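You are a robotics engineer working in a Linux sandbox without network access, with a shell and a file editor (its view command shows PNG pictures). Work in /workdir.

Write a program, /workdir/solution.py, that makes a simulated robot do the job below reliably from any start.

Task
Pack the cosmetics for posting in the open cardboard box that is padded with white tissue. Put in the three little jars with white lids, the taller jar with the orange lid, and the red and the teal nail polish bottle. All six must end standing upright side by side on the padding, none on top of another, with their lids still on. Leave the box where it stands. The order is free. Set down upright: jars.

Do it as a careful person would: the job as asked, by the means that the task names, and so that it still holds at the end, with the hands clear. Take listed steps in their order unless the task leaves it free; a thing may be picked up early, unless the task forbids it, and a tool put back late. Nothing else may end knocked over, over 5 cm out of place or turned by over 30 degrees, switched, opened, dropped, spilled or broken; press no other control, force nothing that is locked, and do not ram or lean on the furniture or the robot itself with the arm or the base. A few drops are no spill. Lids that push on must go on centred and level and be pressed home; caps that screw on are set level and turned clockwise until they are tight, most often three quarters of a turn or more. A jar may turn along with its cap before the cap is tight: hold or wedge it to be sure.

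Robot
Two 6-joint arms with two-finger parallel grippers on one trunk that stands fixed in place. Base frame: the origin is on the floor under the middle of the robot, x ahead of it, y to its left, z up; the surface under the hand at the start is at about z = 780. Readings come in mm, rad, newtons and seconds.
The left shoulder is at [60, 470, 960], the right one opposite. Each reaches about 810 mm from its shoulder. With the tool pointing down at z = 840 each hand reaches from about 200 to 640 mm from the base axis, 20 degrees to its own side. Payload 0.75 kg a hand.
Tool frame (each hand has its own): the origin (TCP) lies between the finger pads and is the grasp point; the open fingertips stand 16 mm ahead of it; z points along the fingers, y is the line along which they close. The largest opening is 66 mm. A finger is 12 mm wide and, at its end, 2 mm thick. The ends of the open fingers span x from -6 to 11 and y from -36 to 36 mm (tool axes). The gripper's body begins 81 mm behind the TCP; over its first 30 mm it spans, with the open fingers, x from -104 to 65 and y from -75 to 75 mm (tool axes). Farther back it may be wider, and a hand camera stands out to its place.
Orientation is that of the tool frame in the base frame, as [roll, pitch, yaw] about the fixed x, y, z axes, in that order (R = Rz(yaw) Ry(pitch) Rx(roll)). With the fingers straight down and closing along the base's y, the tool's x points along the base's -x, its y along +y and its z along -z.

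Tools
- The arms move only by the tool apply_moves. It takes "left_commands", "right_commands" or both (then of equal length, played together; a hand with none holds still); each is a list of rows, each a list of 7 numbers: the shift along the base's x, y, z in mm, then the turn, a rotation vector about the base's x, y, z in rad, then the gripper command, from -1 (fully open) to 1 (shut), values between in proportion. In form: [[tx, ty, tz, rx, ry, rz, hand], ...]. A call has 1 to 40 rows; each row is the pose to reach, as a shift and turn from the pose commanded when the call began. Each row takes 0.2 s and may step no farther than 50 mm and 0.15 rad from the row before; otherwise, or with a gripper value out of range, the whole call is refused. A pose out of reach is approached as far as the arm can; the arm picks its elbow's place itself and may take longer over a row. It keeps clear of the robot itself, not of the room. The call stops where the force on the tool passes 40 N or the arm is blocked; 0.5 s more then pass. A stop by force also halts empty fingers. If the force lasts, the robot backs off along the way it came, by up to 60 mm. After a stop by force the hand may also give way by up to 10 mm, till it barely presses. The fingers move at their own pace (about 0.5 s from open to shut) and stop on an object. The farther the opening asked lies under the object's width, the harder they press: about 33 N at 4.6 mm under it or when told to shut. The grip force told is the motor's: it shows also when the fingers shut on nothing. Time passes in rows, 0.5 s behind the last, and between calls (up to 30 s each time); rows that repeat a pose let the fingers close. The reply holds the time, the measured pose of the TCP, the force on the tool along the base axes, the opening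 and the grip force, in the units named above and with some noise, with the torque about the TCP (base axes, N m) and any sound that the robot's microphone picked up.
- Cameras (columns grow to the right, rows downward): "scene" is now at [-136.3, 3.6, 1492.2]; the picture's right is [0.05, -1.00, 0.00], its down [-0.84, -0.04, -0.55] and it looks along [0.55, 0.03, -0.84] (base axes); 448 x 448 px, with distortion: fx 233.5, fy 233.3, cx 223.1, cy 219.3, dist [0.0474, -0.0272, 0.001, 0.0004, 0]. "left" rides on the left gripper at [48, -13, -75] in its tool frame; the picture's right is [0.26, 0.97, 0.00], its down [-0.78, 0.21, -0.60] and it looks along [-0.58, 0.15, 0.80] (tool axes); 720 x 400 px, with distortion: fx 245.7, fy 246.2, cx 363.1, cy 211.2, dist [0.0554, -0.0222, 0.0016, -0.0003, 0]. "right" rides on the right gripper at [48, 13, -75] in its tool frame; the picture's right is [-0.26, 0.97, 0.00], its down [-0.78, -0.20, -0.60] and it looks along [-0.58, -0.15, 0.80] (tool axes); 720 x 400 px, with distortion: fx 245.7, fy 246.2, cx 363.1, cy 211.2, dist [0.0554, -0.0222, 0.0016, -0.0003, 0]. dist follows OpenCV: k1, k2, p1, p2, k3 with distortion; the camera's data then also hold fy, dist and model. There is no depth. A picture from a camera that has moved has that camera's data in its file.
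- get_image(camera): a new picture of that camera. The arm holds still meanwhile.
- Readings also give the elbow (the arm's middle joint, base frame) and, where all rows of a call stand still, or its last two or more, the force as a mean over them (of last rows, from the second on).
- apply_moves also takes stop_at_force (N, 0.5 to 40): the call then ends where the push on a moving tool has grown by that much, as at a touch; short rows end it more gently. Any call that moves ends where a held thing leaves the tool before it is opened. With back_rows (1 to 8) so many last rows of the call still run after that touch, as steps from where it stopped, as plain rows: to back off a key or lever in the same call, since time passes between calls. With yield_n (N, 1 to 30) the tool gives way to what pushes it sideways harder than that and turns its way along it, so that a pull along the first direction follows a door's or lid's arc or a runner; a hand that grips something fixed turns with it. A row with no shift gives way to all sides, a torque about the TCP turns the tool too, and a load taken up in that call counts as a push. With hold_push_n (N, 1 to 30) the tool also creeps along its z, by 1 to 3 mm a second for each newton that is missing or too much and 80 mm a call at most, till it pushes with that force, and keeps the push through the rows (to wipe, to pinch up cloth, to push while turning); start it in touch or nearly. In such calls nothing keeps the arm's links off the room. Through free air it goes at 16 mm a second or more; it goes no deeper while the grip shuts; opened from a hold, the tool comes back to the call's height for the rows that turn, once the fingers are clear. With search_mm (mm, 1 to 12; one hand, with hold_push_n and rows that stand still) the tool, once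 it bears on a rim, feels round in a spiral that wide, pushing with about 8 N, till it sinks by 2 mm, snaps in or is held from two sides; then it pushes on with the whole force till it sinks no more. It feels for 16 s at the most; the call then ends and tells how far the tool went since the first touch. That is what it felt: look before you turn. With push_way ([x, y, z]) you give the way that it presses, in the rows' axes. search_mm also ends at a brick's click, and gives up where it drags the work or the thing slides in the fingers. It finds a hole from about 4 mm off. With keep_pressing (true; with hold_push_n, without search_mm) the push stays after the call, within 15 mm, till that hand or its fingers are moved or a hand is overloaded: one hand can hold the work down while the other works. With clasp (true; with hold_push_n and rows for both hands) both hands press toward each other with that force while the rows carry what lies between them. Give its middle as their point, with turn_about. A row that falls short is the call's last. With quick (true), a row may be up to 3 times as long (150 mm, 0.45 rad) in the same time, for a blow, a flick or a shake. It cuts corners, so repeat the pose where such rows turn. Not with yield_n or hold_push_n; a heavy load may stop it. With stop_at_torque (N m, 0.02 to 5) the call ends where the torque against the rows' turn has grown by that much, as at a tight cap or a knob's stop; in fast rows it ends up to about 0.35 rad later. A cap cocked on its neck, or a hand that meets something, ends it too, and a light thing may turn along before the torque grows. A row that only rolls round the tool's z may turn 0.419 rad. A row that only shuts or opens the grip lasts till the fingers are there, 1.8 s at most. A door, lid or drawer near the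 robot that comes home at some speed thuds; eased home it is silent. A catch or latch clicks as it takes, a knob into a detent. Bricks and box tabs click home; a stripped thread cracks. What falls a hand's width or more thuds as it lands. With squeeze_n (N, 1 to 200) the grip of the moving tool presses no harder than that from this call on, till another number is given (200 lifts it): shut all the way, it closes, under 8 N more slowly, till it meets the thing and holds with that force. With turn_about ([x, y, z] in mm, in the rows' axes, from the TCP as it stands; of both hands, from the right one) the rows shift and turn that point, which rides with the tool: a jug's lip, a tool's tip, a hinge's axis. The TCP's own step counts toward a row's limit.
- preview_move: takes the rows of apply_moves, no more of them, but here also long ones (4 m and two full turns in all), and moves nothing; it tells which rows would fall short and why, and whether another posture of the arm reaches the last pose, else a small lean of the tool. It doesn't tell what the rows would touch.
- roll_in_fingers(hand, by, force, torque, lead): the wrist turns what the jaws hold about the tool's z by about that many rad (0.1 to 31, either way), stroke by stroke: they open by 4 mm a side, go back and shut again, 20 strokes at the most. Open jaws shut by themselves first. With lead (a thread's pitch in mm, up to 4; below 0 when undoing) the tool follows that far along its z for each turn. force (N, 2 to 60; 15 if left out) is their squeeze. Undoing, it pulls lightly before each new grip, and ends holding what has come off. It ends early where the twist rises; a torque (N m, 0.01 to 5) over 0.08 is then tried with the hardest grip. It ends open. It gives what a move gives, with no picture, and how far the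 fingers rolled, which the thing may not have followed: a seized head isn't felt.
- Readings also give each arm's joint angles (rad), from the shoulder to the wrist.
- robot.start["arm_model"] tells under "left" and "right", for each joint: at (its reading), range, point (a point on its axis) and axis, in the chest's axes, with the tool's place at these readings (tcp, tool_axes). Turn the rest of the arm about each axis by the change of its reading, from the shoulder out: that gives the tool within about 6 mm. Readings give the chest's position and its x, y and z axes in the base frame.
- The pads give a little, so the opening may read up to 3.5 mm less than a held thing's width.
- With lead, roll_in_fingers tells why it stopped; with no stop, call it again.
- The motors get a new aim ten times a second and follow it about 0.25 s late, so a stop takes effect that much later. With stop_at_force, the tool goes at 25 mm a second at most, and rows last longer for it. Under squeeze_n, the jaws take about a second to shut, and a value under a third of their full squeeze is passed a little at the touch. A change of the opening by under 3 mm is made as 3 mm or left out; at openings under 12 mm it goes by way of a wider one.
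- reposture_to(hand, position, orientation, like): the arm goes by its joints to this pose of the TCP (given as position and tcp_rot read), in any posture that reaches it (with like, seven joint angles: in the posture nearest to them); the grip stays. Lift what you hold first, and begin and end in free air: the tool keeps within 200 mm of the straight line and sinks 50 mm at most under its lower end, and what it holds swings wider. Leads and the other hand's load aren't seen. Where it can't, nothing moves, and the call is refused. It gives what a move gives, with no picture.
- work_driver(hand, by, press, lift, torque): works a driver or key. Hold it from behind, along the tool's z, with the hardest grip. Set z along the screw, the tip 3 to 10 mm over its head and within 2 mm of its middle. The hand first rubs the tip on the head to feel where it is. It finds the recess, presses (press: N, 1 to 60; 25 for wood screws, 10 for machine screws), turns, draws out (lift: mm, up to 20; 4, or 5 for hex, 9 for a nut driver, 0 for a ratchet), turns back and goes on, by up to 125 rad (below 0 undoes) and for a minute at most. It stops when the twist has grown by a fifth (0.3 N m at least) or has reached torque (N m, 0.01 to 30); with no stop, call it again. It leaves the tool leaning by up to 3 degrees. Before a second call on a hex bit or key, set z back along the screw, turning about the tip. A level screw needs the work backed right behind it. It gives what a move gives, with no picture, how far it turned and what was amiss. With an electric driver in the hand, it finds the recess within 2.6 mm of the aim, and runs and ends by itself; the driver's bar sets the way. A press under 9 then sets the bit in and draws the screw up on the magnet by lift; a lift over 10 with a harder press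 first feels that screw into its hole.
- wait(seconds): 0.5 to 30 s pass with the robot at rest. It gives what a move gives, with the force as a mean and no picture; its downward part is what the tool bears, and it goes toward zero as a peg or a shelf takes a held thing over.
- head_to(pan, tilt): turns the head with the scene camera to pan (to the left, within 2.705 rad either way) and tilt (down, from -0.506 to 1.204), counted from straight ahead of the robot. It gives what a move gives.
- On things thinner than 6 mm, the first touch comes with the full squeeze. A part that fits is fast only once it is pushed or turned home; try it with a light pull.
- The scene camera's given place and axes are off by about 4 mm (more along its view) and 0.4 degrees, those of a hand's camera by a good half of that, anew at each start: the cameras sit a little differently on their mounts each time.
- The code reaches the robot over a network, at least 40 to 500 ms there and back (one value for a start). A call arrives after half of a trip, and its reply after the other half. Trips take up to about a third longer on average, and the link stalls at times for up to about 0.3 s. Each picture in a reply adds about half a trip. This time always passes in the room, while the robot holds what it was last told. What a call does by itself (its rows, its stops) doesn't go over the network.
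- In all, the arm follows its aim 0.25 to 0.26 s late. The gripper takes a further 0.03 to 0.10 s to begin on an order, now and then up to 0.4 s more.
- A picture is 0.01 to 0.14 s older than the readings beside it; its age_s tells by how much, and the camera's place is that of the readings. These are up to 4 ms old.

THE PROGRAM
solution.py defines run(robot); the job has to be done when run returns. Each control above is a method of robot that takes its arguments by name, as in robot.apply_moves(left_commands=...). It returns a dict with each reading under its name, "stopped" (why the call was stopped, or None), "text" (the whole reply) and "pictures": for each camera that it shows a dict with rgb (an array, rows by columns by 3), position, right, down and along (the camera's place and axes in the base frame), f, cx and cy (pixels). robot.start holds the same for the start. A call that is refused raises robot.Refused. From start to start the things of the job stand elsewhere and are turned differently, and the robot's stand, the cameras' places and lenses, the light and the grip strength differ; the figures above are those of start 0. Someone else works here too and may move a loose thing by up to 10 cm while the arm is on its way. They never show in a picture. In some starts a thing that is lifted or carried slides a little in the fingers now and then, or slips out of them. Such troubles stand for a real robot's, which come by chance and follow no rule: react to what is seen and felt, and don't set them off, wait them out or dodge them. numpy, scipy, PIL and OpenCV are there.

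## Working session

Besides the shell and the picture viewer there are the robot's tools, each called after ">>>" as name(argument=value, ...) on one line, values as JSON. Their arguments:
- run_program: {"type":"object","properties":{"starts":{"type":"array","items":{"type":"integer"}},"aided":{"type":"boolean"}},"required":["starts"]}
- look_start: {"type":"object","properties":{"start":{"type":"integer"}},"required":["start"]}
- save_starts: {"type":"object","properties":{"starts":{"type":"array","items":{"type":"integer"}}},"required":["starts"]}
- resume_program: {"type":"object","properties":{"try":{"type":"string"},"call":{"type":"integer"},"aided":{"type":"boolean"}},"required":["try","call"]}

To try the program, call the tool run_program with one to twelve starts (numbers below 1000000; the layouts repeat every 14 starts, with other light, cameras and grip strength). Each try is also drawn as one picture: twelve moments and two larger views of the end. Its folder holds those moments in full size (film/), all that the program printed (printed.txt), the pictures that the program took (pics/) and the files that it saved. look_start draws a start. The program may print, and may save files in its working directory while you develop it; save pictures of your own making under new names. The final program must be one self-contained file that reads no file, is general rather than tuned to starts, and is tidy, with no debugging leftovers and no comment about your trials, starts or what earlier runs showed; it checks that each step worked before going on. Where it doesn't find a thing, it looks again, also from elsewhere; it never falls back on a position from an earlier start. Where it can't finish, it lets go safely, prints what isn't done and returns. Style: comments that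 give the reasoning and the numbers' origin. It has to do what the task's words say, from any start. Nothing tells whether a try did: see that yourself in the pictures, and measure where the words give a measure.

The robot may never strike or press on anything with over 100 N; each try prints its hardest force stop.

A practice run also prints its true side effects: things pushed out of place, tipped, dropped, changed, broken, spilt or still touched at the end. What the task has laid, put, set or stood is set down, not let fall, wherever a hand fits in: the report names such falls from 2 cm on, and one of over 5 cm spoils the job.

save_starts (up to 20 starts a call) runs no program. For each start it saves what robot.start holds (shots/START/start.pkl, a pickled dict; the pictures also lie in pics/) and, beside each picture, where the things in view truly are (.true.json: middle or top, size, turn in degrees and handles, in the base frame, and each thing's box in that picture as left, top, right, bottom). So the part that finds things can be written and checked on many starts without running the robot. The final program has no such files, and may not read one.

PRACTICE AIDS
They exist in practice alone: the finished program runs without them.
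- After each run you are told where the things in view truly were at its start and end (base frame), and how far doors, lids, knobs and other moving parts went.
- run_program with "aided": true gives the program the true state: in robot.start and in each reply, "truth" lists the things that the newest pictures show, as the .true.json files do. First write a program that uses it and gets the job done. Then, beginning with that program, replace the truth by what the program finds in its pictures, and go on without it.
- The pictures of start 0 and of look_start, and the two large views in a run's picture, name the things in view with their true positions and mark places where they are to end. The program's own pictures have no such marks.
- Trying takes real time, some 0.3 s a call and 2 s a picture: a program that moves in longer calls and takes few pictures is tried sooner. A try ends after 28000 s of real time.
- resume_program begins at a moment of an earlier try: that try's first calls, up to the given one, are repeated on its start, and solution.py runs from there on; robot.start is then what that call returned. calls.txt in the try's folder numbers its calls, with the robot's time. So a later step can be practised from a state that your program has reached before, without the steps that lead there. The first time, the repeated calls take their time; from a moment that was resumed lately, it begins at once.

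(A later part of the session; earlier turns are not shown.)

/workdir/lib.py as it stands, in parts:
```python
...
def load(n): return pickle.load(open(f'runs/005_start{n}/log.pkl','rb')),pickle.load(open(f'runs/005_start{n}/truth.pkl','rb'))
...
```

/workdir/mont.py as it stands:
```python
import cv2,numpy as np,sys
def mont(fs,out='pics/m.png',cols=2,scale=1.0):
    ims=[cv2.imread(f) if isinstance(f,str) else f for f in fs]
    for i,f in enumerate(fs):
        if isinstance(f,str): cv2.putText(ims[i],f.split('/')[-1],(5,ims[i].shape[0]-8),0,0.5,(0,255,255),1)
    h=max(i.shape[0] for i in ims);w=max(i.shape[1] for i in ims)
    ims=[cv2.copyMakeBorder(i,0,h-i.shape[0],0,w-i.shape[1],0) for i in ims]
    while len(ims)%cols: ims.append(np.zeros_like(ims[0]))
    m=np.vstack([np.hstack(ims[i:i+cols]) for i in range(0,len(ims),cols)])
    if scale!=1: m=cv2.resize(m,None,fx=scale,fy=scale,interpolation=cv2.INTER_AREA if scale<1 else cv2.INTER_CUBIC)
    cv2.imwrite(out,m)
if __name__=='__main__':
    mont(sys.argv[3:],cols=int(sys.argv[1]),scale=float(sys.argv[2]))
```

```bash
cd /workdir && cat src/e_job.py && cat src/z_dev.py
```

```text
# ------------------------------------------------------------------ the job

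PARK = {'left': np.array([300.0, 380.0, 1060.0]), 'right': np.array([300.0, -380.0, 1060.0])}
LEANS = (-0.2, 0.55)      # farther back the hand hides the item, farther on the camera gets low
HOVER = 40.0              # TCP above a cap for the aiming look: the tips clear it by 24 mm


class Surprise(Exception):
    """Something is not as expected, so the table has to be looked over anew."""


class Job:
    def __init__(self, robot):
        self.robot = robot
        self.arms = {side: Arm(robot, side) for side in ('left', 'right')}
        self.items = cosmetics()
        self.box = None
        self.plan = {}            # item: (arm, [u, v, yaw, lean])
        self.held = None

    def on_table(self):
        return [item for item in self.items if item.xy is not None]

    def packed(self):
        return [item for item in self.items if item.spot is not None]

    def nearest_arm(self, item):
        return self.arms['left' if item.xy[1] > 0 else 'right']

    def travel(self, arm, position, yaw, lean, height):
        """Rise to `height`, cross over to `position` and go down to it."""
        start = np.r_[arm.position[:2], max(height, arm.position[2])]
        over = np.r_[position[:2], max(height, position[2])]
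        legs = [(start, arm.axes)] if height > arm.position[2] + 8 else []
        # The wrist can't turn through its back, so a wide turn goes by way of the middle.
        radial = [np.arctan2(*(p - SHOULDER[arm.side])[1::-1]) for p in (start, (start + over) / 2, over)]
        rolls = wrap(np.arctan2(-arm.axes[0, 1], arm.axes[1, 1]) - radial[0]), wrap(yaw - radial[2])
        if abs(rolls[0] - rolls[1]) > 2:
            legs.append(((start + over) / 2, tool_axes(radial[1] + np.mean(rolls), lean)))
        legs.append((over, tool_axes(yaw, lean)))
        if over[2] > position[2] + 1:
            legs.append((position, tool_axes(yaw, lean)))
        for leg in legs:
            if not arm.move(*leg):
                raise Surprise('the %s arm was stopped on its way' % arm.side)

    def park(self, arm):
        if np.linalg.norm(arm.position - PARK[arm.side]) > 40:
            lean = np.arcsin(arm.axes[2, 0]) * -1 if self.held else 0.0
            self.travel(arm, PARK[arm.side], 0.0, lean, TABLE + 160)

    def survey(self):
        """Find the box and the items that stand on the table with the head camera."""
        for arm in self.arms.values():
            self.park(arm)
        view = View(self.robot.get_image(camera='scene')['pictures']['scene'])
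        view.read_colours()
        self.box = search_box(view)
        loose = [item for item in self.items if item.spot is None and item is not self.held]
        for colour in ('white', 'red', 'teal', 'orange'):
            group = [item for item in loose if item.colour == colour]
            if not group:
                continue
            found = []
            for item in group:
                item.xy = None
            for xy, score in search_item(view, group[0], *WORK_AREA):
                if score > 0.35 and (abs(base_to_box(self.box, xy)) > BOX_HALF).any() and len(found) < len(group):
                    pose, share = fit_cap(view, group[0], np.r_[xy, TABLE + group[0].height], [4, 4, 0, 0, 0.1 * (colour == 'white')])
                    if share > 0.7:
                        found.append(pose)
            found.sort(key=lambda pose: pose[4])
            for item, pose in zip(group, found):
                top = view.eye + (pose[:3] - view.eye) * (TABLE + item.height - view.eye[2]) / (pose[2] - view.eye[2])
                item.xy = top[:2]
        log('survey', self.box, [(i.name, i.xy) for i in self.items])

    def sight(self, view, item, within):
        """The middle of the item's top as a hand's view shows it near its known place, or None."""
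        for xy, _ in search_item(view, item, item.xy, within)[:2]:
            pose, share = fit_cap(view, item, np.r_[xy, TABLE + item.height], [3, 3, 8, 0, 0])
            log('   sight', item.name, pose[:3] - np.r_[item.xy, TABLE + item.height], round(share, 2))
            if share > 0.7:
                return pose[:3]
        return None

    def calibrate(self, arm):
        """Look at the arm's own items from three postures and learn its errors from them."""
        group = [item for item in self.on_table() if self.nearest_arm(item) is arm]
        middle = np.mean([item.xy for item in group], axis=0)
        top = TABLE + max(item.height for item in group)
        radial = np.arctan2(*(middle - SHOULDER[arm.side][:2])[::-1])
        shifts = []
        for height, roll, lean in ((190, 0.0, 0.0), (130, 0.9, 0.0), (150, -0.6, 0.3)):
            # The camera's clear band lies 0.13 rad beyond the fingers' line.
            axes = tool_axes(radial + roll, lean)
            ray = axes @ [-0.13, 0, 1]
            eye = np.r_[middle, top] - ray * (height + 75) / -ray[2]
            self.travel(arm, eye - axes @ [48, 0, -75], radial + roll, lean, 0)
            picture = arm.picture()
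            shifts.append(arm.find_camera(picture))
            arm.camera_shift = np.median(shifts, axis=0)
            view = arm.view(picture)
            tops = {item: self.sight(view, item, 20 if arm.sightings else 40) for item in group}
            arm.learn(view, {item: top for item, top in tops.items() if top is not None})
        log('calib', arm.side, np.degrees(arm.zero_errors), arm.offset, np.array(shifts))

    def replan(self):
        todo = [item for item in self.items if item.xy is not None]
        arms = [self.nearest_arm(item) for item in todo]
        shoulders = [SHOULDER[arm.side] + arm.offset for arm in arms]
        plan, risk_ = plan_packing(self.box, todo, shoulders, self.packed(), [LEANS] * len(todo))
        self.plan = {item: (arm, step) for item, arm, step in zip(todo, arms, plan)}
        log('plan', round(risk_, 2), plan * [1, 1, 57.3, 57.3])

    def pick_yaw(self, arm, item, lean, opening):
        """The heading that leaves most room round the hand at the item's place."""
        yaw = np.radians(np.arange(-180, 180, 5.0))
        lean = np.full_like(yaw, lean)
        spot = base_to_box(self.box, item.xy)
        gaps, roll = posture(SHOULDER[arm.side] + arm.offset, *item.xy, (item.grip, 100 + item.grip), yaw, lean)
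        for width, z in ((opening, item.grip), (OPEN, item.height + HOVER)):
            hand = posed(hand_points(width), *spot, z, yaw - self.box[2], lean)
            gaps.append(wall_gap(hand, False) - 4)
            gaps += [item_gap(hand, other, *base_to_box(self.box, other.xy), 0) - 4 for other in self.on_table() if other is not item]
        risks = risk(gaps, roll, lean)
        log('   pick gap', np.min(gaps, 0)[risks.argmin()], 'roll', np.degrees(roll[risks.argmin()]))
        return yaw[risks.argmin()]

    def pick(self, arm, item, lean):
        opening = min(2 * item.cap + 18, OPEN)
        yaw = self.pick_yaw(arm, item, lean, opening)
        axes = tool_axes(yaw, lean)
        arm.opening = OPEN
        self.travel(arm, np.r_[item.xy, TABLE + item.height + HOVER], yaw, lean, TABLE + 145)
        view = arm.look()
        top = self.sight(view, item, 14)
        if top is None:
            raise Surprise('the %s is not where it stood' % item.name)
        seen = arm.axes.T @ (top - arm.position)
        arm.learn(view, {item: top})
        top = arm.position + arm.axes @ seen
        log('   top', top - np.r_[item.xy, TABLE + item.height])
        top[2] = (top[2] + TABLE + item.height) / 2
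        target = top + (item.grip - item.height) * UP - PAD * axes[:, 0]
        arm.opening = opening
        if arm.lower(target[:2], axes, target[2], target[2] + 4):
            raise Surprise('the fingers met something on the way down to the %s' % item.name)
        log('   pos err', arm.position - target)
        self.hold = arm.axes.T @ (top - arm.position) * [1, 0, 1]
        arm.grip(0)
        log('   width', arm.width)
        if not -5 < arm.width - 2 * item.cap < 1.5:
            raise Surprise('the fingers did not close on the %s' % item.name)
        self.held, self.home, item.xy = item, item.xy, None

    def held_top(self, arm):
        return arm.position + arm.axes @ self.hold

    def check_hold(self, arm, view):
        """Find how far the held item has slid down in the fingers; False if it doesn't show."""
        item = self.held
        if arm.width < 2 * item.cap - 6:
            raise Surprise('the %s has slipped out' % item.name)
        top = self.held_top(arm)
        fits = [fit_cap(view, item, top - slide * UP, [1.5, 1.5, 3, 0, 0]) for slide in (0, 8, 16, 24)]
        pose, share = max(fits, key=lambda fit: fit[1] - 0.005 * abs(fit[0][2] - top[2]))
        log('   in hand', pose[:3] - top, share, 'width', arm.width, [round(f[1], 2) for f in fits])
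        if share > 0.6 and np.linalg.norm(pose[:3] - top) > 5:
            self.hold = arm.axes.T @ (pose[:3] - arm.position) * [1, 0, 1]
            log('   SLID')
        return share > 0.6

    def over(self, arm, xy, foot, axes):
        """The TCP's place that brings the held item's foot to this point and height."""
        return np.r_[xy, foot + self.held.height] - axes @ self.hold

    def set_down(self, arm, xy, floor, axes):
        """Lower the held item till it stands, and let go of it."""
        item, target = self.held, self.over(arm, xy, floor, axes)
        touch = arm.lower(target[:2], axes, target[2] - 15, target[2] + 9)
        log('   touch', touch, arm.position - target)
        if arm.position[2] > target[2] + 9:
            self.check_hold(arm, arm.look())
        foot = self.held_top(arm) - item.height * UP
        if foot[2] > floor + 12:
            raise Surprise('the %s met something on its way down' % item.name)
        arm.grip(release_opening(item))
        self.held = None
        log('   opened', arm.position - target)
        return foot[:2]

    def withdraw(self, arm, height):
        """Draw the open fingers straight up, the first part with care."""
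        xy, axes = arm.position[:2], arm.axes
        for z in (arm.position[2] + 10, arm.position[2] + 30, height):
            if z > arm.position[2] + 5:
                arm.move(np.r_[xy, z], axes)
                log('   up', arm.position[:2] - xy)

    def place(self, arm, item, step):
        u, v, yaw, lean = step
        yaw += self.box[2]
        axes = tool_axes(yaw, lean)
        low = TABLE + BOX_RIM + 4 + CARRY
        high = max([low] + [TABLE + other.height + CARRY for other in self.on_table() if item.height > 50])
        if not arm.move(self.over(arm, self.home, low, arm.axes), arm.axes):
            raise Surprise('the arm was stopped as it lifted the %s' % item.name)
        self.check_hold(arm, arm.look())
        if TIPS - self.hold[2] < 13:
            raise Surprise('the %s has slid to the fingertips' % item.name)
        self.travel(arm, self.over(arm, box_to_base(self.box, np.array([u, v])), low, axes), yaw, lean, self.over(arm, self.home, high, axes)[2])
        view = arm.look()
        self.check_hold(arm, view)
        top = self.held_top(arm)
        angles = np.linspace(0, 2 * np.pi, 16)
        view.hide(np.array([top + [r * np.cos(a), r * np.sin(a), z] for a in angles for r, z in ((item.cap, 0), (item.radius, -item.cap_low), (item.radius, -item.height))]), 5)
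        box, table, share = fit_box(view, self.box, [5, 5, 3, 0.03, 0])
        log('   box', np.r_[box[:2] - self.box[:2], table - TABLE, np.degrees(box[2] - self.box[2])], round(share, 2))
        if share < 0.6:
            raise Surprise('the box is not where it stood')
        axes = turn(UP * (box[2] - self.box[2])) @ axes
        item.spot = base_to_box(box, self.set_down(arm, box_to_base(box, np.array([u, v])), TABLE + BOX_FLOOR, axes))
        self.withdraw(arm, TABLE + max(BOX_RIM, item.height) + HOVER)

    def recover(self, arm):
        """Put back what the hand holds, and raise it."""
        if self.held and arm.width > 2 * self.held.cap - 6:
            item = self.held
            yaw, lean = np.arctan2(-arm.axes[0, 1], arm.axes[1, 1]), -np.arcsin(arm.axes[2, 0])
            if np.linalg.norm(self.held_top(arm)[:2] - self.home) > 15:
                self.travel(arm, self.over(arm, self.home, TABLE + 100, arm.axes), yaw, lean, self.over(arm, self.home, TABLE + 115, arm.axes)[2])
            item.xy = self.set_down(arm, self.home, TABLE, arm.axes)
        elif self.held or arm.opening == 0:
            arm.grip(OPEN if self.held else arm.width + 10)
            arm.look()
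        self.held = None
        self.withdraw(arm, TABLE + 145)

    def run(self):
        self.robot.head_to(pan=0.0, tilt=0.95)
        self.survey()
        for arm in self.arms.values():
            self.calibrate(arm)
            self.park(arm)
        self.replan()
        for _ in range(12):
            if not self.on_table():
                break
            item = self.on_table()[0]
            arm, step = self.plan[item]
            for other in self.arms.values():
                if other is not arm:
                    self.park(other)
            log(item.name, step * [1, 1, 57.3, 57.3])
            try:
                self.pick(arm, item, step[3])
                self.place(arm, item, step)
            except Surprise as surprise:
                print(surprise)
                log('SURPRISE', surprise)
                self.recover(arm)
                self.survey()
                self.replan()
        for arm in self.arms.values():
            self.park(arm)
        self.robot.get_image(camera='scene')


def run(robot):
    Job(robot).run()


import pickle, time, traceback
np.set_printoptions(suppress=True, precision=1, linewidth=250)
LINES = []
def log(*a):
    LINES.append('[%d] ' % len(CALLS) + ' '.join(('%.2f' % x if isinstance(x, float) else str(x)) for x in a).replace('\n', '').replace('array', ''))
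CALLS = []
class Recorder:
    def __init__(s, r): s.r = r; s.start = r.start; s.Refused = r.Refused
    def __getattr__(s, name):
        def f(**k):
            o = getattr(s.r, name)(**k); CALLS.append((name, k, o))
            if o.get('stopped'): log('STOPPED', o['stopped'])
            return o
        return f
_run = run
def run(robot):
    t = time.time()
    try: _run(Recorder(robot))
    except Exception:
        log(traceback.format_exc()); print(traceback.format_exc()[-700:])
    log('END real %.0f s, clock' % (time.time() - t), [c[2]['clock'] for c in CALLS if 'clock' in c[2]][-1:])
    open('log.txt', 'w').write('\n'.join(LINES) + '\n')
    pickle.dump((robot.start, CALLS), open('calls.pkl', 'wb'))
```

```bash
cd /workdir && ls runs | tail -12 && ls runs/009_start1 && cat runs/009_start1/log.txt | head -120 && cat lib.py && cat acc.py
```

```text
008_start7
008_start8
008_start9
009_start0
009_start1
009_start10
009_start11
009_start2
009_start4
009_start6
009_start8
010_start1
calls.pkl
calls.txt
film
film.png
log.txt
pics
printed.txt
solution.py
[4] survey [314.2  -5.1   0.2] [('lip balm', ([298.5, 259.9])), ('brow wax', ([257.8, 189.5])), ('eye cream', ([348.9, 189.6])), ('red nail polish', ([ 348.6, -172.8])), ('teal nail polish', ([ 257. , -172.7])), ('night cream', ([ 296.9, -253. ]))]
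[6]    sight lip balm [ 7.1 -3.7  0.6] 1.00
[6]    sight brow wax [10.6 -4.9 -2.2] 1.00
[6]    sight eye cream [ 8.7 -1.4  3.1] 1.00
[8]    sight lip balm [-1.6 -1.3  0.6] 1.00
[8]    sight eye cream [-1.7 -0.9  0.4] 1.00
[10]    sight lip balm [-1.1  0.9 -1. ] 1.00
[10]    sight brow wax [-0.3  0.2 -1.7] 1.00
[10]    sight eye cream [-0.9  1.2 -0.4] 1.00
[10] calib left [-0.3  0.1 -0.1  1.7  1.3 -2.7] [3.7 3.6 0. ] [[ 0.6  1.3 -2.6] [ 0.5  1.1 -2.5] [ 0.8  1.2 -3. ]]
[13]    sight red nail polish [ 4.6  1.9 -7. ] 1.00
[13]    sight teal nail polish [ 4.2 -3.3 -1.7] 0.94
[13]    sight night cream [ 8.8 -1.7 -3.8] 0.98
[15]    sight red nail polish [-0.2  2.2 -1.7] 0.96
[15]    sight teal nail polish [0.1 1.3 0. ] 0.98
[15]    sight night cream [ 3.5 11.5 -1.5] 0.04
[17]    sight red nail polish [ 0.6  0.  -0.6] 1.00
[17]    sight night cream [ 1.1 -0.7 -0.7] 1.00
[17] calib right [-0.3 -0.4 -0.1  1.  -0.3  2.4] [-3.8 -4.9  0.2] [[ 2.  -0.1  0.2] [ 2.  -0.7  1.1] [ 2.1 -0.4  0.4]]
[18] plan 0.48 [[-22.5  23.9 -88.7 -11.1] [ 48.   22.6 -90.7  -6.1] [-50.  -21.3 -93.4   8.8] [-76.4  23.4  88.9  -1.1] [ 73.7 -22.2  85.5   8.2] [ 11.3 -19.5  89.1  -0.8]]
[18] lip balm [-22.5  23.9 -88.7 -11.1]
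[18]    pick gap 21.69 roll -38.37
[21]    sight lip balm [ 0.2 -1.  -0.4] 1.00
[21]    top [-0.1 -0.6 -0.3]
[27]    pos err [-0.1  0.9 -1.5]
[28]    width 36.40
[30]    in hand [1.  0.1 0.8] 0.62 width 36.40 [0.62, 0.31, 0.34, 0.29]
[32]    in hand [ 0.4  0.2 -2.9] 0.50 width 36.40 [0.5, 0.5, 0.36, 0.32]
[32]    box [-2.9  1.1  3.6  0.4] 1.00
[44]    touch True [ 0.8 -1.9  0.1]
[45]    opened [-0.4 -0.3 -4.3]
[46]    up [-1.   2.1]
[47]    up [ 0.4 -0.6]
[48]    up [ 1.1 -1.9]
[48] brow wax [ 48.   22.6 -90.7  -6.1]
[48]    pick gap 26.48 roll 19.58
[52]    sight brow wax [ 0.4  0.7 -0. ] 1.00
[52]    top [ 0.4  0.3 -0.1]
[57]    pos err [-0.5  0.8 -0.8]
[58]    width 38.40
[60]    in hand [-0.4  0.4  1.2] 0.72 width 38.40 [0.72, 0.42, 0.4, 0.43]
[62]    in hand [ 1.   0.5 -0. ] 0.80 width 38.40 [0.8, 0.8, 0.5, 0.39]
[62]    box [-3.8  1.   3.7  0.1] 0.98
[73]    touch True [-0.1 -1.8 -0.1]
[75]    opened [ 0.9 -1.5  0. ]
[76]    up [-0.9  1.6]
[77]    up [-0.1  0.2]
[78]    up [ 1.3 -1.8]
[78] eye cream [-50.  -21.3 -93.4   8.8]
[78]    pick gap 24.51 roll -0.17
[82]    sight eye cream [-0.4 -0.1 -0.2] 1.00
[82]    top [-0.4 -0.1 -0.1]
[88]    pos err [ 1.2 -1.2 -0. ]
[89]    width 42.60
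[91]    in hand [ 0.8 -0.1  0.5] 1.00 width 42.60 [1.0, 1.0, 0.19, 0.21]
[93]    in hand [ 0.7 -1.   0.4] 0.87 width 42.60 [0.87, 0.87, 0.33, 0.29]
[93]    box [-2.4  0.8  2.1  0.1] 1.00
[104]    touch True [ 0.8 -1.5  0.4]
[106]    opened [ 0.7 -1.6  0.4]
[107]    up [-1.   0.8]
[108]    up [ 0.1 -0.9]
[109]    up [ 1.1 -1.4]
[111] red nail polish [-76.4  23.4  88.9  -1.1]
[111]    pick gap 32.59 roll -0.93
[114]    sight red nail polish [0.6 0.2 1. ] 1.00
[114]    top [-0.2  0.4  0.4]
[120]    pos err [0.2 0.6 0.5]
[121]    width 16.80
[122] STOPPED stopped in row 8 (right hand): the held thing left the tool; the commanded pose is now the measured one
[122] SURPRISE the arm was stopped as it lifted the red nail polish
[125]    up [ 0.2 -0.3]
[126]    up [-0.2 -0.1]
[128] survey [314.   -5.    0.2] [('lip balm', None), ('brow wax', None), ('eye cream', None), ('red nail polish', None), ('teal nail polish', ([ 257. , -172.6])), ('night cream', ([ 296.9, -253. ]))]
[128] plan 0.24 [[ 74.5 -22.3  84.3   8. ] [ 11.7 -20.4  89.1  -0.6]]
[128] teal nail polish [ 74.5 -22.3  84.3   8. ]
[128]    pick gap 21.28 roll 36.47
[131]    sight teal nail polish [0.1 1.1 0. ] 0.94
[131]    top [ 0.   0.7 -0. ]
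[137]    pos err [-0.2 -1.5 -0.6]
[138]    width 16.80
[140]    in hand [0.2 0.4 2.7] 0.97 width 16.80 [0.97, 0.22, 0.22, 0.0]
[144]    in hand [0.2 0.1 2.1] 0.94 width 16.80 [0.94, 0.31, 0.29, 0.32]
[144]    box [-4.5 -0.5  3.6  0.4] 1.00
[156]    touch True [ 0.9  1.6 -0. ]
[157]    opened [ 0.4  0.7 -4.4]
[158]    up [-0.5 -0.4]
[159]    up [ 0.  -0.2]
[160]    up [-0.5 -0.3]
[160] night cream [ 11.7 -20.4  89.1  -0.6]
[160]    pick gap 34.32 roll 2.46
[164]    sight night cream [0.8 0.1 1. ] 1.00
[164]    top [0.4 0.1 0.6]
[171]    pos err [ 0.3  0.3 -0.1]
[172]    width 45.90
[174]    in hand [0.5 0.3 1.9] 0.90 width 45.90 [0.9, 0.45, 0.33, 0.03]
[176]    in hand [0.1 0.3 1.8] 1.00 width 45.90 [1.0, 0.44, 0.03, 0.12]
[176]    box [-2.5 -0.1  2.9  0.3] 1.00
[188]    touch True [ 0.3 -0.2  0.8]
[190]    opened [1.6 0.3 0.6]
[191]    up [-0.1 -0.7]
[192]    up [1.4 1.3]
[193]    up [0.4 0.3]
[196] END real 392 s, clock [348.8]
import glob,pickle,sys,time
src=''.join(open(f).read() for f in sorted(glob.glob('/workdir/src/[a-y]_*.py')))
open('/workdir/main.py','w').write(src)
import importlib,main
main.log=lambda *a:None
from main import *
from mont import mont
NS=[0,1,2,3,4,5,6,8,9,12,13]
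def load(n): return pickle.load(open(f'runs/005_start{n}/log.pkl','rb')),pickle.load(open(f'runs/005_start{n}/truth.pkl','rb'))
def tname(it): return it.name+' cap'
def draw(im,v,P,col,k=1,off=(0,0)):
    for u in (v.pixels(P)-off+.5)*k-.5: cv2.circle(im,tuple((u.clip(-1e4,1e4)*16).astype(int)),12,col,-1,cv2.LINE_AA,4)
def ring(c,r,n=24):
    a=np.linspace(0,2*np.pi,n,endpoint=False);return np.array(c)+np.c_[r*np.cos(a),r*np.sin(a),0*a]
def rim(box,z,half=BOX_HALF):
    c=np.array([[1,-1],[1,1],[-1,1],[-1,-1],[1,-1]])*half
    s=np.vstack([np.linspace(a,b,25) for a,b in zip(c,c[1:])]);return np.c_[box_to_base(box,s),np.full(len(s),z)]
def bgr(v): return np.ascontiguousarray(v.rgb[...,::-1].clip(0,255).astype(np.uint8))
np.set_printoptions(suppress=True,precision=1,linewidth=200)
def sview(p):
    v=View(p);v.read_colours();return v
class Fake:
    def __init__(s,n): s.start=pickle.load(open(f'shots/{n}/start.pkl','rb'))
import pickle,glob,sys,re,numpy as np
np.set_printoptions(suppress=True,precision=1,linewidth=200)
NAMES=['lip balm','brow wax','eye cream','red nail polish','teal nail polish','night cream']
E_=[]
for d in sorted(sum([glob.glob(f'runs/{a}_start*') for a in sys.argv[1:]],[])):
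    st,C=pickle.load(open(d+'/calls.pkl','rb'));L=open(d+'/log.txt').read().split('\n');out=[];cur=None
    def truth(i,name):
        for c in C[i:]:
            if c[0]=='get_image':
                for t in c[2].get('truth',[]):
                    if t['name'].startswith(name) and 'centre' in t: return t
    b0=[t for t in st['truth'] if t['name']=='tissue box' and 'centre' in t][0]
    for l in L:
        m=re.match(r'\[(\d+)\] (%s) \[(.*)\]'%'|'.join(NAMES),l)
        if m: cur=(m[2],np.array(m[3].split(),float));ib=None
        m=re.match(r'\[(\d+)\] survey \[\s*\S+\s+\S+\s+(\S+)\]',l)
        if m: yaw_est=float(m[1+1])
        m=re.match(r'\[(\d+)\]    box .* (\S+)$',l)
        if m: ib=int(m[1]);share=m[2]
        m=re.match(r'\[(\d+)\]    opened',l)
        if m and ib:
            t=truth(int(m[1]),cur[0]);b=truth(ib-1,'tissue box') or b0;b2=truth(int(m[1]),'tissue box') or b
            if not t: continue
            a=np.radians(b['yaw'])
            if np.cos(a-yaw_est)<0:a+=np.pi
            R=np.array([[np.cos(a),-np.sin(a)],[np.sin(a),np.cos(a)]]);e=(np.array(t['centre'][:2])-b['centre'][:2])@R-cur[1][:2];E_.append(e)
            mv=np.linalg.norm(np.subtract(b2['centre'],b['centre'])[:2])
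            out.append(f"{cur[0][:3]}{e} s{share}"+(f" BOX{mv:.0f}" if mv>1.5 else '')+(f" TILT{t['tilt']}" if t['tilt']>3 else ''))
    print(d[5:],'flip' if np.cos(np.radians(b0['yaw'])-yaw_est)<0 else 'same',' '.join(out))
E_=np.array(E_);print(len(E_),'rms',np.sqrt((E_**2).mean(0)),'max',abs(E_).max(0))
```

View /workdir/start0/pics/000_scene.png

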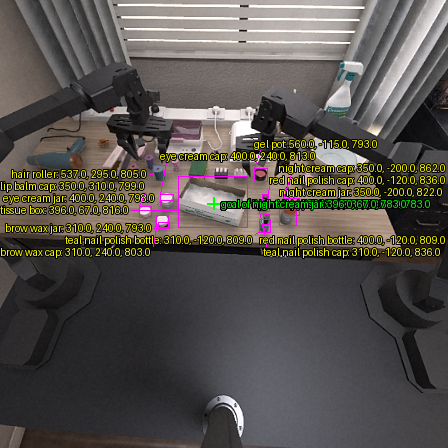

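```bash
cd /workdir && cat sp2.py && cat mont.py && ls runs/009_start1/pics | head -30 && ls runs/010_start1 && cat runs/010_start1/log.txt | head && python - <<'E'
import pickle,json,glob
names={}
for n in range(14):
    st=pickle.load(open(f'shots/{n}/start.pkl','rb'))
    T=json.load(open(glob.glob(f'shots/{n}/pics/*scene*.true.json')[0]))
    T=T if isinstance(T,list) else T.get('things',T)
    print(n,[(t['name'][:8],[round(x) for x in t['centre'][:2]]) for t in T if 'centre' in t and 'cap' not in t['name']])
E
```

```text
import pickle,sys,cv2,glob
from mont import mont
ims=[]
for a in sys.argv[1:]:
    if '_' in a: st,C=pickle.load(open(glob.glob(f'runs/*{a}')[-1]+'/calls.pkl','rb'));nm=a;continue
    i=int(a)-1
    while C[i][0]!='get_image': i-=1
    cam=C[i][1]['camera'];im=C[i][2]['pictures'][cam]['rgb'][...,::-1].copy()
    im=cv2.resize(im[140:270,107:341],(540,300),interpolation=cv2.INTER_CUBIC) if cam=='scene' else im[:300,90:630].copy()
    cv2.putText(im,f'{nm} {i+1} {cam}',(5,290),0,.6,(0,255,255),1);ims.append(im)
mont(ims,cols=3)
import cv2,numpy as np,sys
def mont(fs,out='pics/m.png',cols=2,scale=1.0):
    ims=[cv2.imread(f) if isinstance(f,str) else f for f in fs]
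    for i,f in enumerate(fs):
        if isinstance(f,str): cv2.putText(ims[i],f.split('/')[-1],(5,ims[i].shape[0]-8),0,0.5,(0,255,255),1)
    h=max(i.shape[0] for i in ims);w=max(i.shape[1] for i in ims)
    ims=[cv2.copyMakeBorder(i,0,h-i.shape[0],0,w-i.shape[1],0) for i in ims]
    while len(ims)%cols: ims.append(np.zeros_like(ims[0]))
    m=np.vstack([np.hstack(ims[i:i+cols]) for i in range(0,len(ims),cols)])
    if scale!=1: m=cv2.resize(m,None,fx=scale,fy=scale,interpolation=cv2.INTER_AREA if scale<1 else cv2.INTER_CUBIC)
    cv2.imwrite(out,m)
if __name__=='__main__':
    mont(sys.argv[3:],cols=int(sys.argv[1]),scale=float(sys.argv[2]))
000_left.json
000_left.png
000_right.json
000_right.png
000_scene.json
000_scene.png
005_scene.json
005_scene.png
007_left.json
007_left.png
010_left.json
010_left.png
014_left.json
014_left.png
018_right.json
018_right.png
021_right.json
021_right.png
024_right.json
024_right.png
029_left.json
029_left.png
040_left.json
040_left.png
043_left.json
043_left.png
068_left.json
068_left.png
077_left.json
077_left.png
calls.txt
film
film.png
pics
printed.txt
solution.py
0 [('eye crea', [400, 240]), ('brow wax', [310, 240]), ('lip balm', [350, 310]), ('red nail', [400, -120]), ('teal nai', [310, -120]), ('night cr', [350, -200]), ('tissue b', [396, 67]), ('hair rol', [537, 295]), ('gel pot', [560, -115])]
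1 [('eye crea', [350, 190]), ('brow wax', [260, 190]), ('lip balm', [300, 260]), ('red nail', [350, -170]), ('teal nai', [260, -170]), ('night cr', [300, -250]), ('tissue b', [315, -2]), ('hair rol', [487, 245]), ('hair rol', [538, 185])]
2 [('eye crea', [400, 240]), ('brow wax', [310, 240]), ('red nail', [400, -120]), ('teal nai', [310, -120]), ('night cr', [350, -200]), ('tissue b', [372, 128]), ('nail tip', [560, -35]), ('gel pot', [560, -115]), ('nail tip', [560, 45])]
3 [('eye crea', [350, 190]), ('brow wax', [260, 190]), ('lip balm', [300, 260]), ('red nail', [350, -170]), ('teal nai', [260, -170]), ('night cr', [300, -250]), ('tissue b', [307, 22]), ('nail tip', [510, -85]), ('gel pot', [510, -165]), ('nail tip', [510, -5])]
4 [('eye crea', [350, 240]), ('lip balm', [300, 310]), ('red nail', [350, -120]), ('teal nai', [260, -120]), ('night cr', [300, -200]), ('tissue b', [275, 82]), ('gel pot', [510, -115]), ('nail tip', [510, -35]), ('nail tip', [510, 45]), ('nail lam', [645, -75])]
5 [('eye crea', [350, 190]), ('brow wax', [260, 190]), ('lip balm', [300, 260]), ('red nail', [350, -170]), ('teal nai', [260, -170]), ('night cr', [300, -250]), ('tissue b', [298, 19]), ('hair rol', [487, 245]), ('hair rol', [538, 185])]
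6 [('eye crea', [400, 140]), ('brow wax', [310, 140]), ('lip balm', [350, 210]), ('red nail', [400, -220]), ('teal nai', [310, -220]), ('night cr', [350, -300]), ('tissue b', [371, -83]), ('hair rol', [537, 195]), ('sponge', [575, 40])]
7 [('eye crea', [350, 190]), ('lip balm', [300, 260]), ('red nail', [350, -170]), ('teal nai', [260, -170]), ('night cr', [300, -250]), ('tissue b', [367, 30]), ('nail tip', [510, -85]), ('gel pot', [510, -165]), ('nail tip', [510, -5])]
8 [('eye crea', [400, 140]), ('lip balm', [350, 210]), ('red nail', [400, -220]), ('teal nai', [310, -220]), ('night cr', [350, -300]), ('gel pot', [560, -215]), ('tissue b', [338, -26]), ('nail tip', [560, -135]), ('brush so', [538, -400])]
9 [('eye crea', [400, 140]), ('brow wax', [310, 140]), ('lip balm', [350, 210]), ('red nail', [400, -220]), ('teal nai', [310, -220]), ('night cr', [350, -300]), ('tissue b', [348, -31]), ('nail tip', [560, -135]), ('gel pot', [560, -215])]
10 [('eye crea', [350, 190]), ('brow wax', [260, 190]), ('lip balm', [300, 260]), ('red nail', [350, -170]), ('teal nai', [260, -170]), ('night cr', [300, -250]), ('tissue b', [380, 15]), ('nail tip', [510, -85]), ('gel pot', [510, -165]), ('nail tip', [510, -5])]
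11 [('eye crea', [350, 190]), ('lip balm', [300, 260]), ('red nail', [350, -170]), ('teal nai', [260, -170]), ('night cr', [300, -250]), ('tissue b', [301, -5]), ('nail tip', [510, -85]), ('gel pot', [510, -165]), ('nail tip', [510, -5])]
12 [('eye crea', [350, 190]), ('brow wax', [260, 190]), ('lip balm', [300, 260]), ('red nail', [350, -170]), ('teal nai', [260, -170]), ('night cr', [300, -250]), ('tissue b', [308, 10]), ('hair rol', [487, 245]), ('hair rol', [538, 185])]
13 [('eye crea', [350, 240]), ('brow wax', [260, 240]), ('lip balm', [300, 310]), ('red nail', [350, -120]), ('teal nai', [260, -120]), ('night cr', [300, -200]), ('tissue b', [346, 48]), ('hair rol', [487, 295]), ('nail tip', [510, -35])]cat: runs/010_start1/log.txt: No such file or directory
```

```bash
cd /workdir && python mont.py 2 0.8 runs/009_start1/pics/007_left.png runs/009_start1/pics/018_right.png runs/009_start1/pics/021_right.png runs/009_start1/pics/024_right.png
```

```text
(no output)
```

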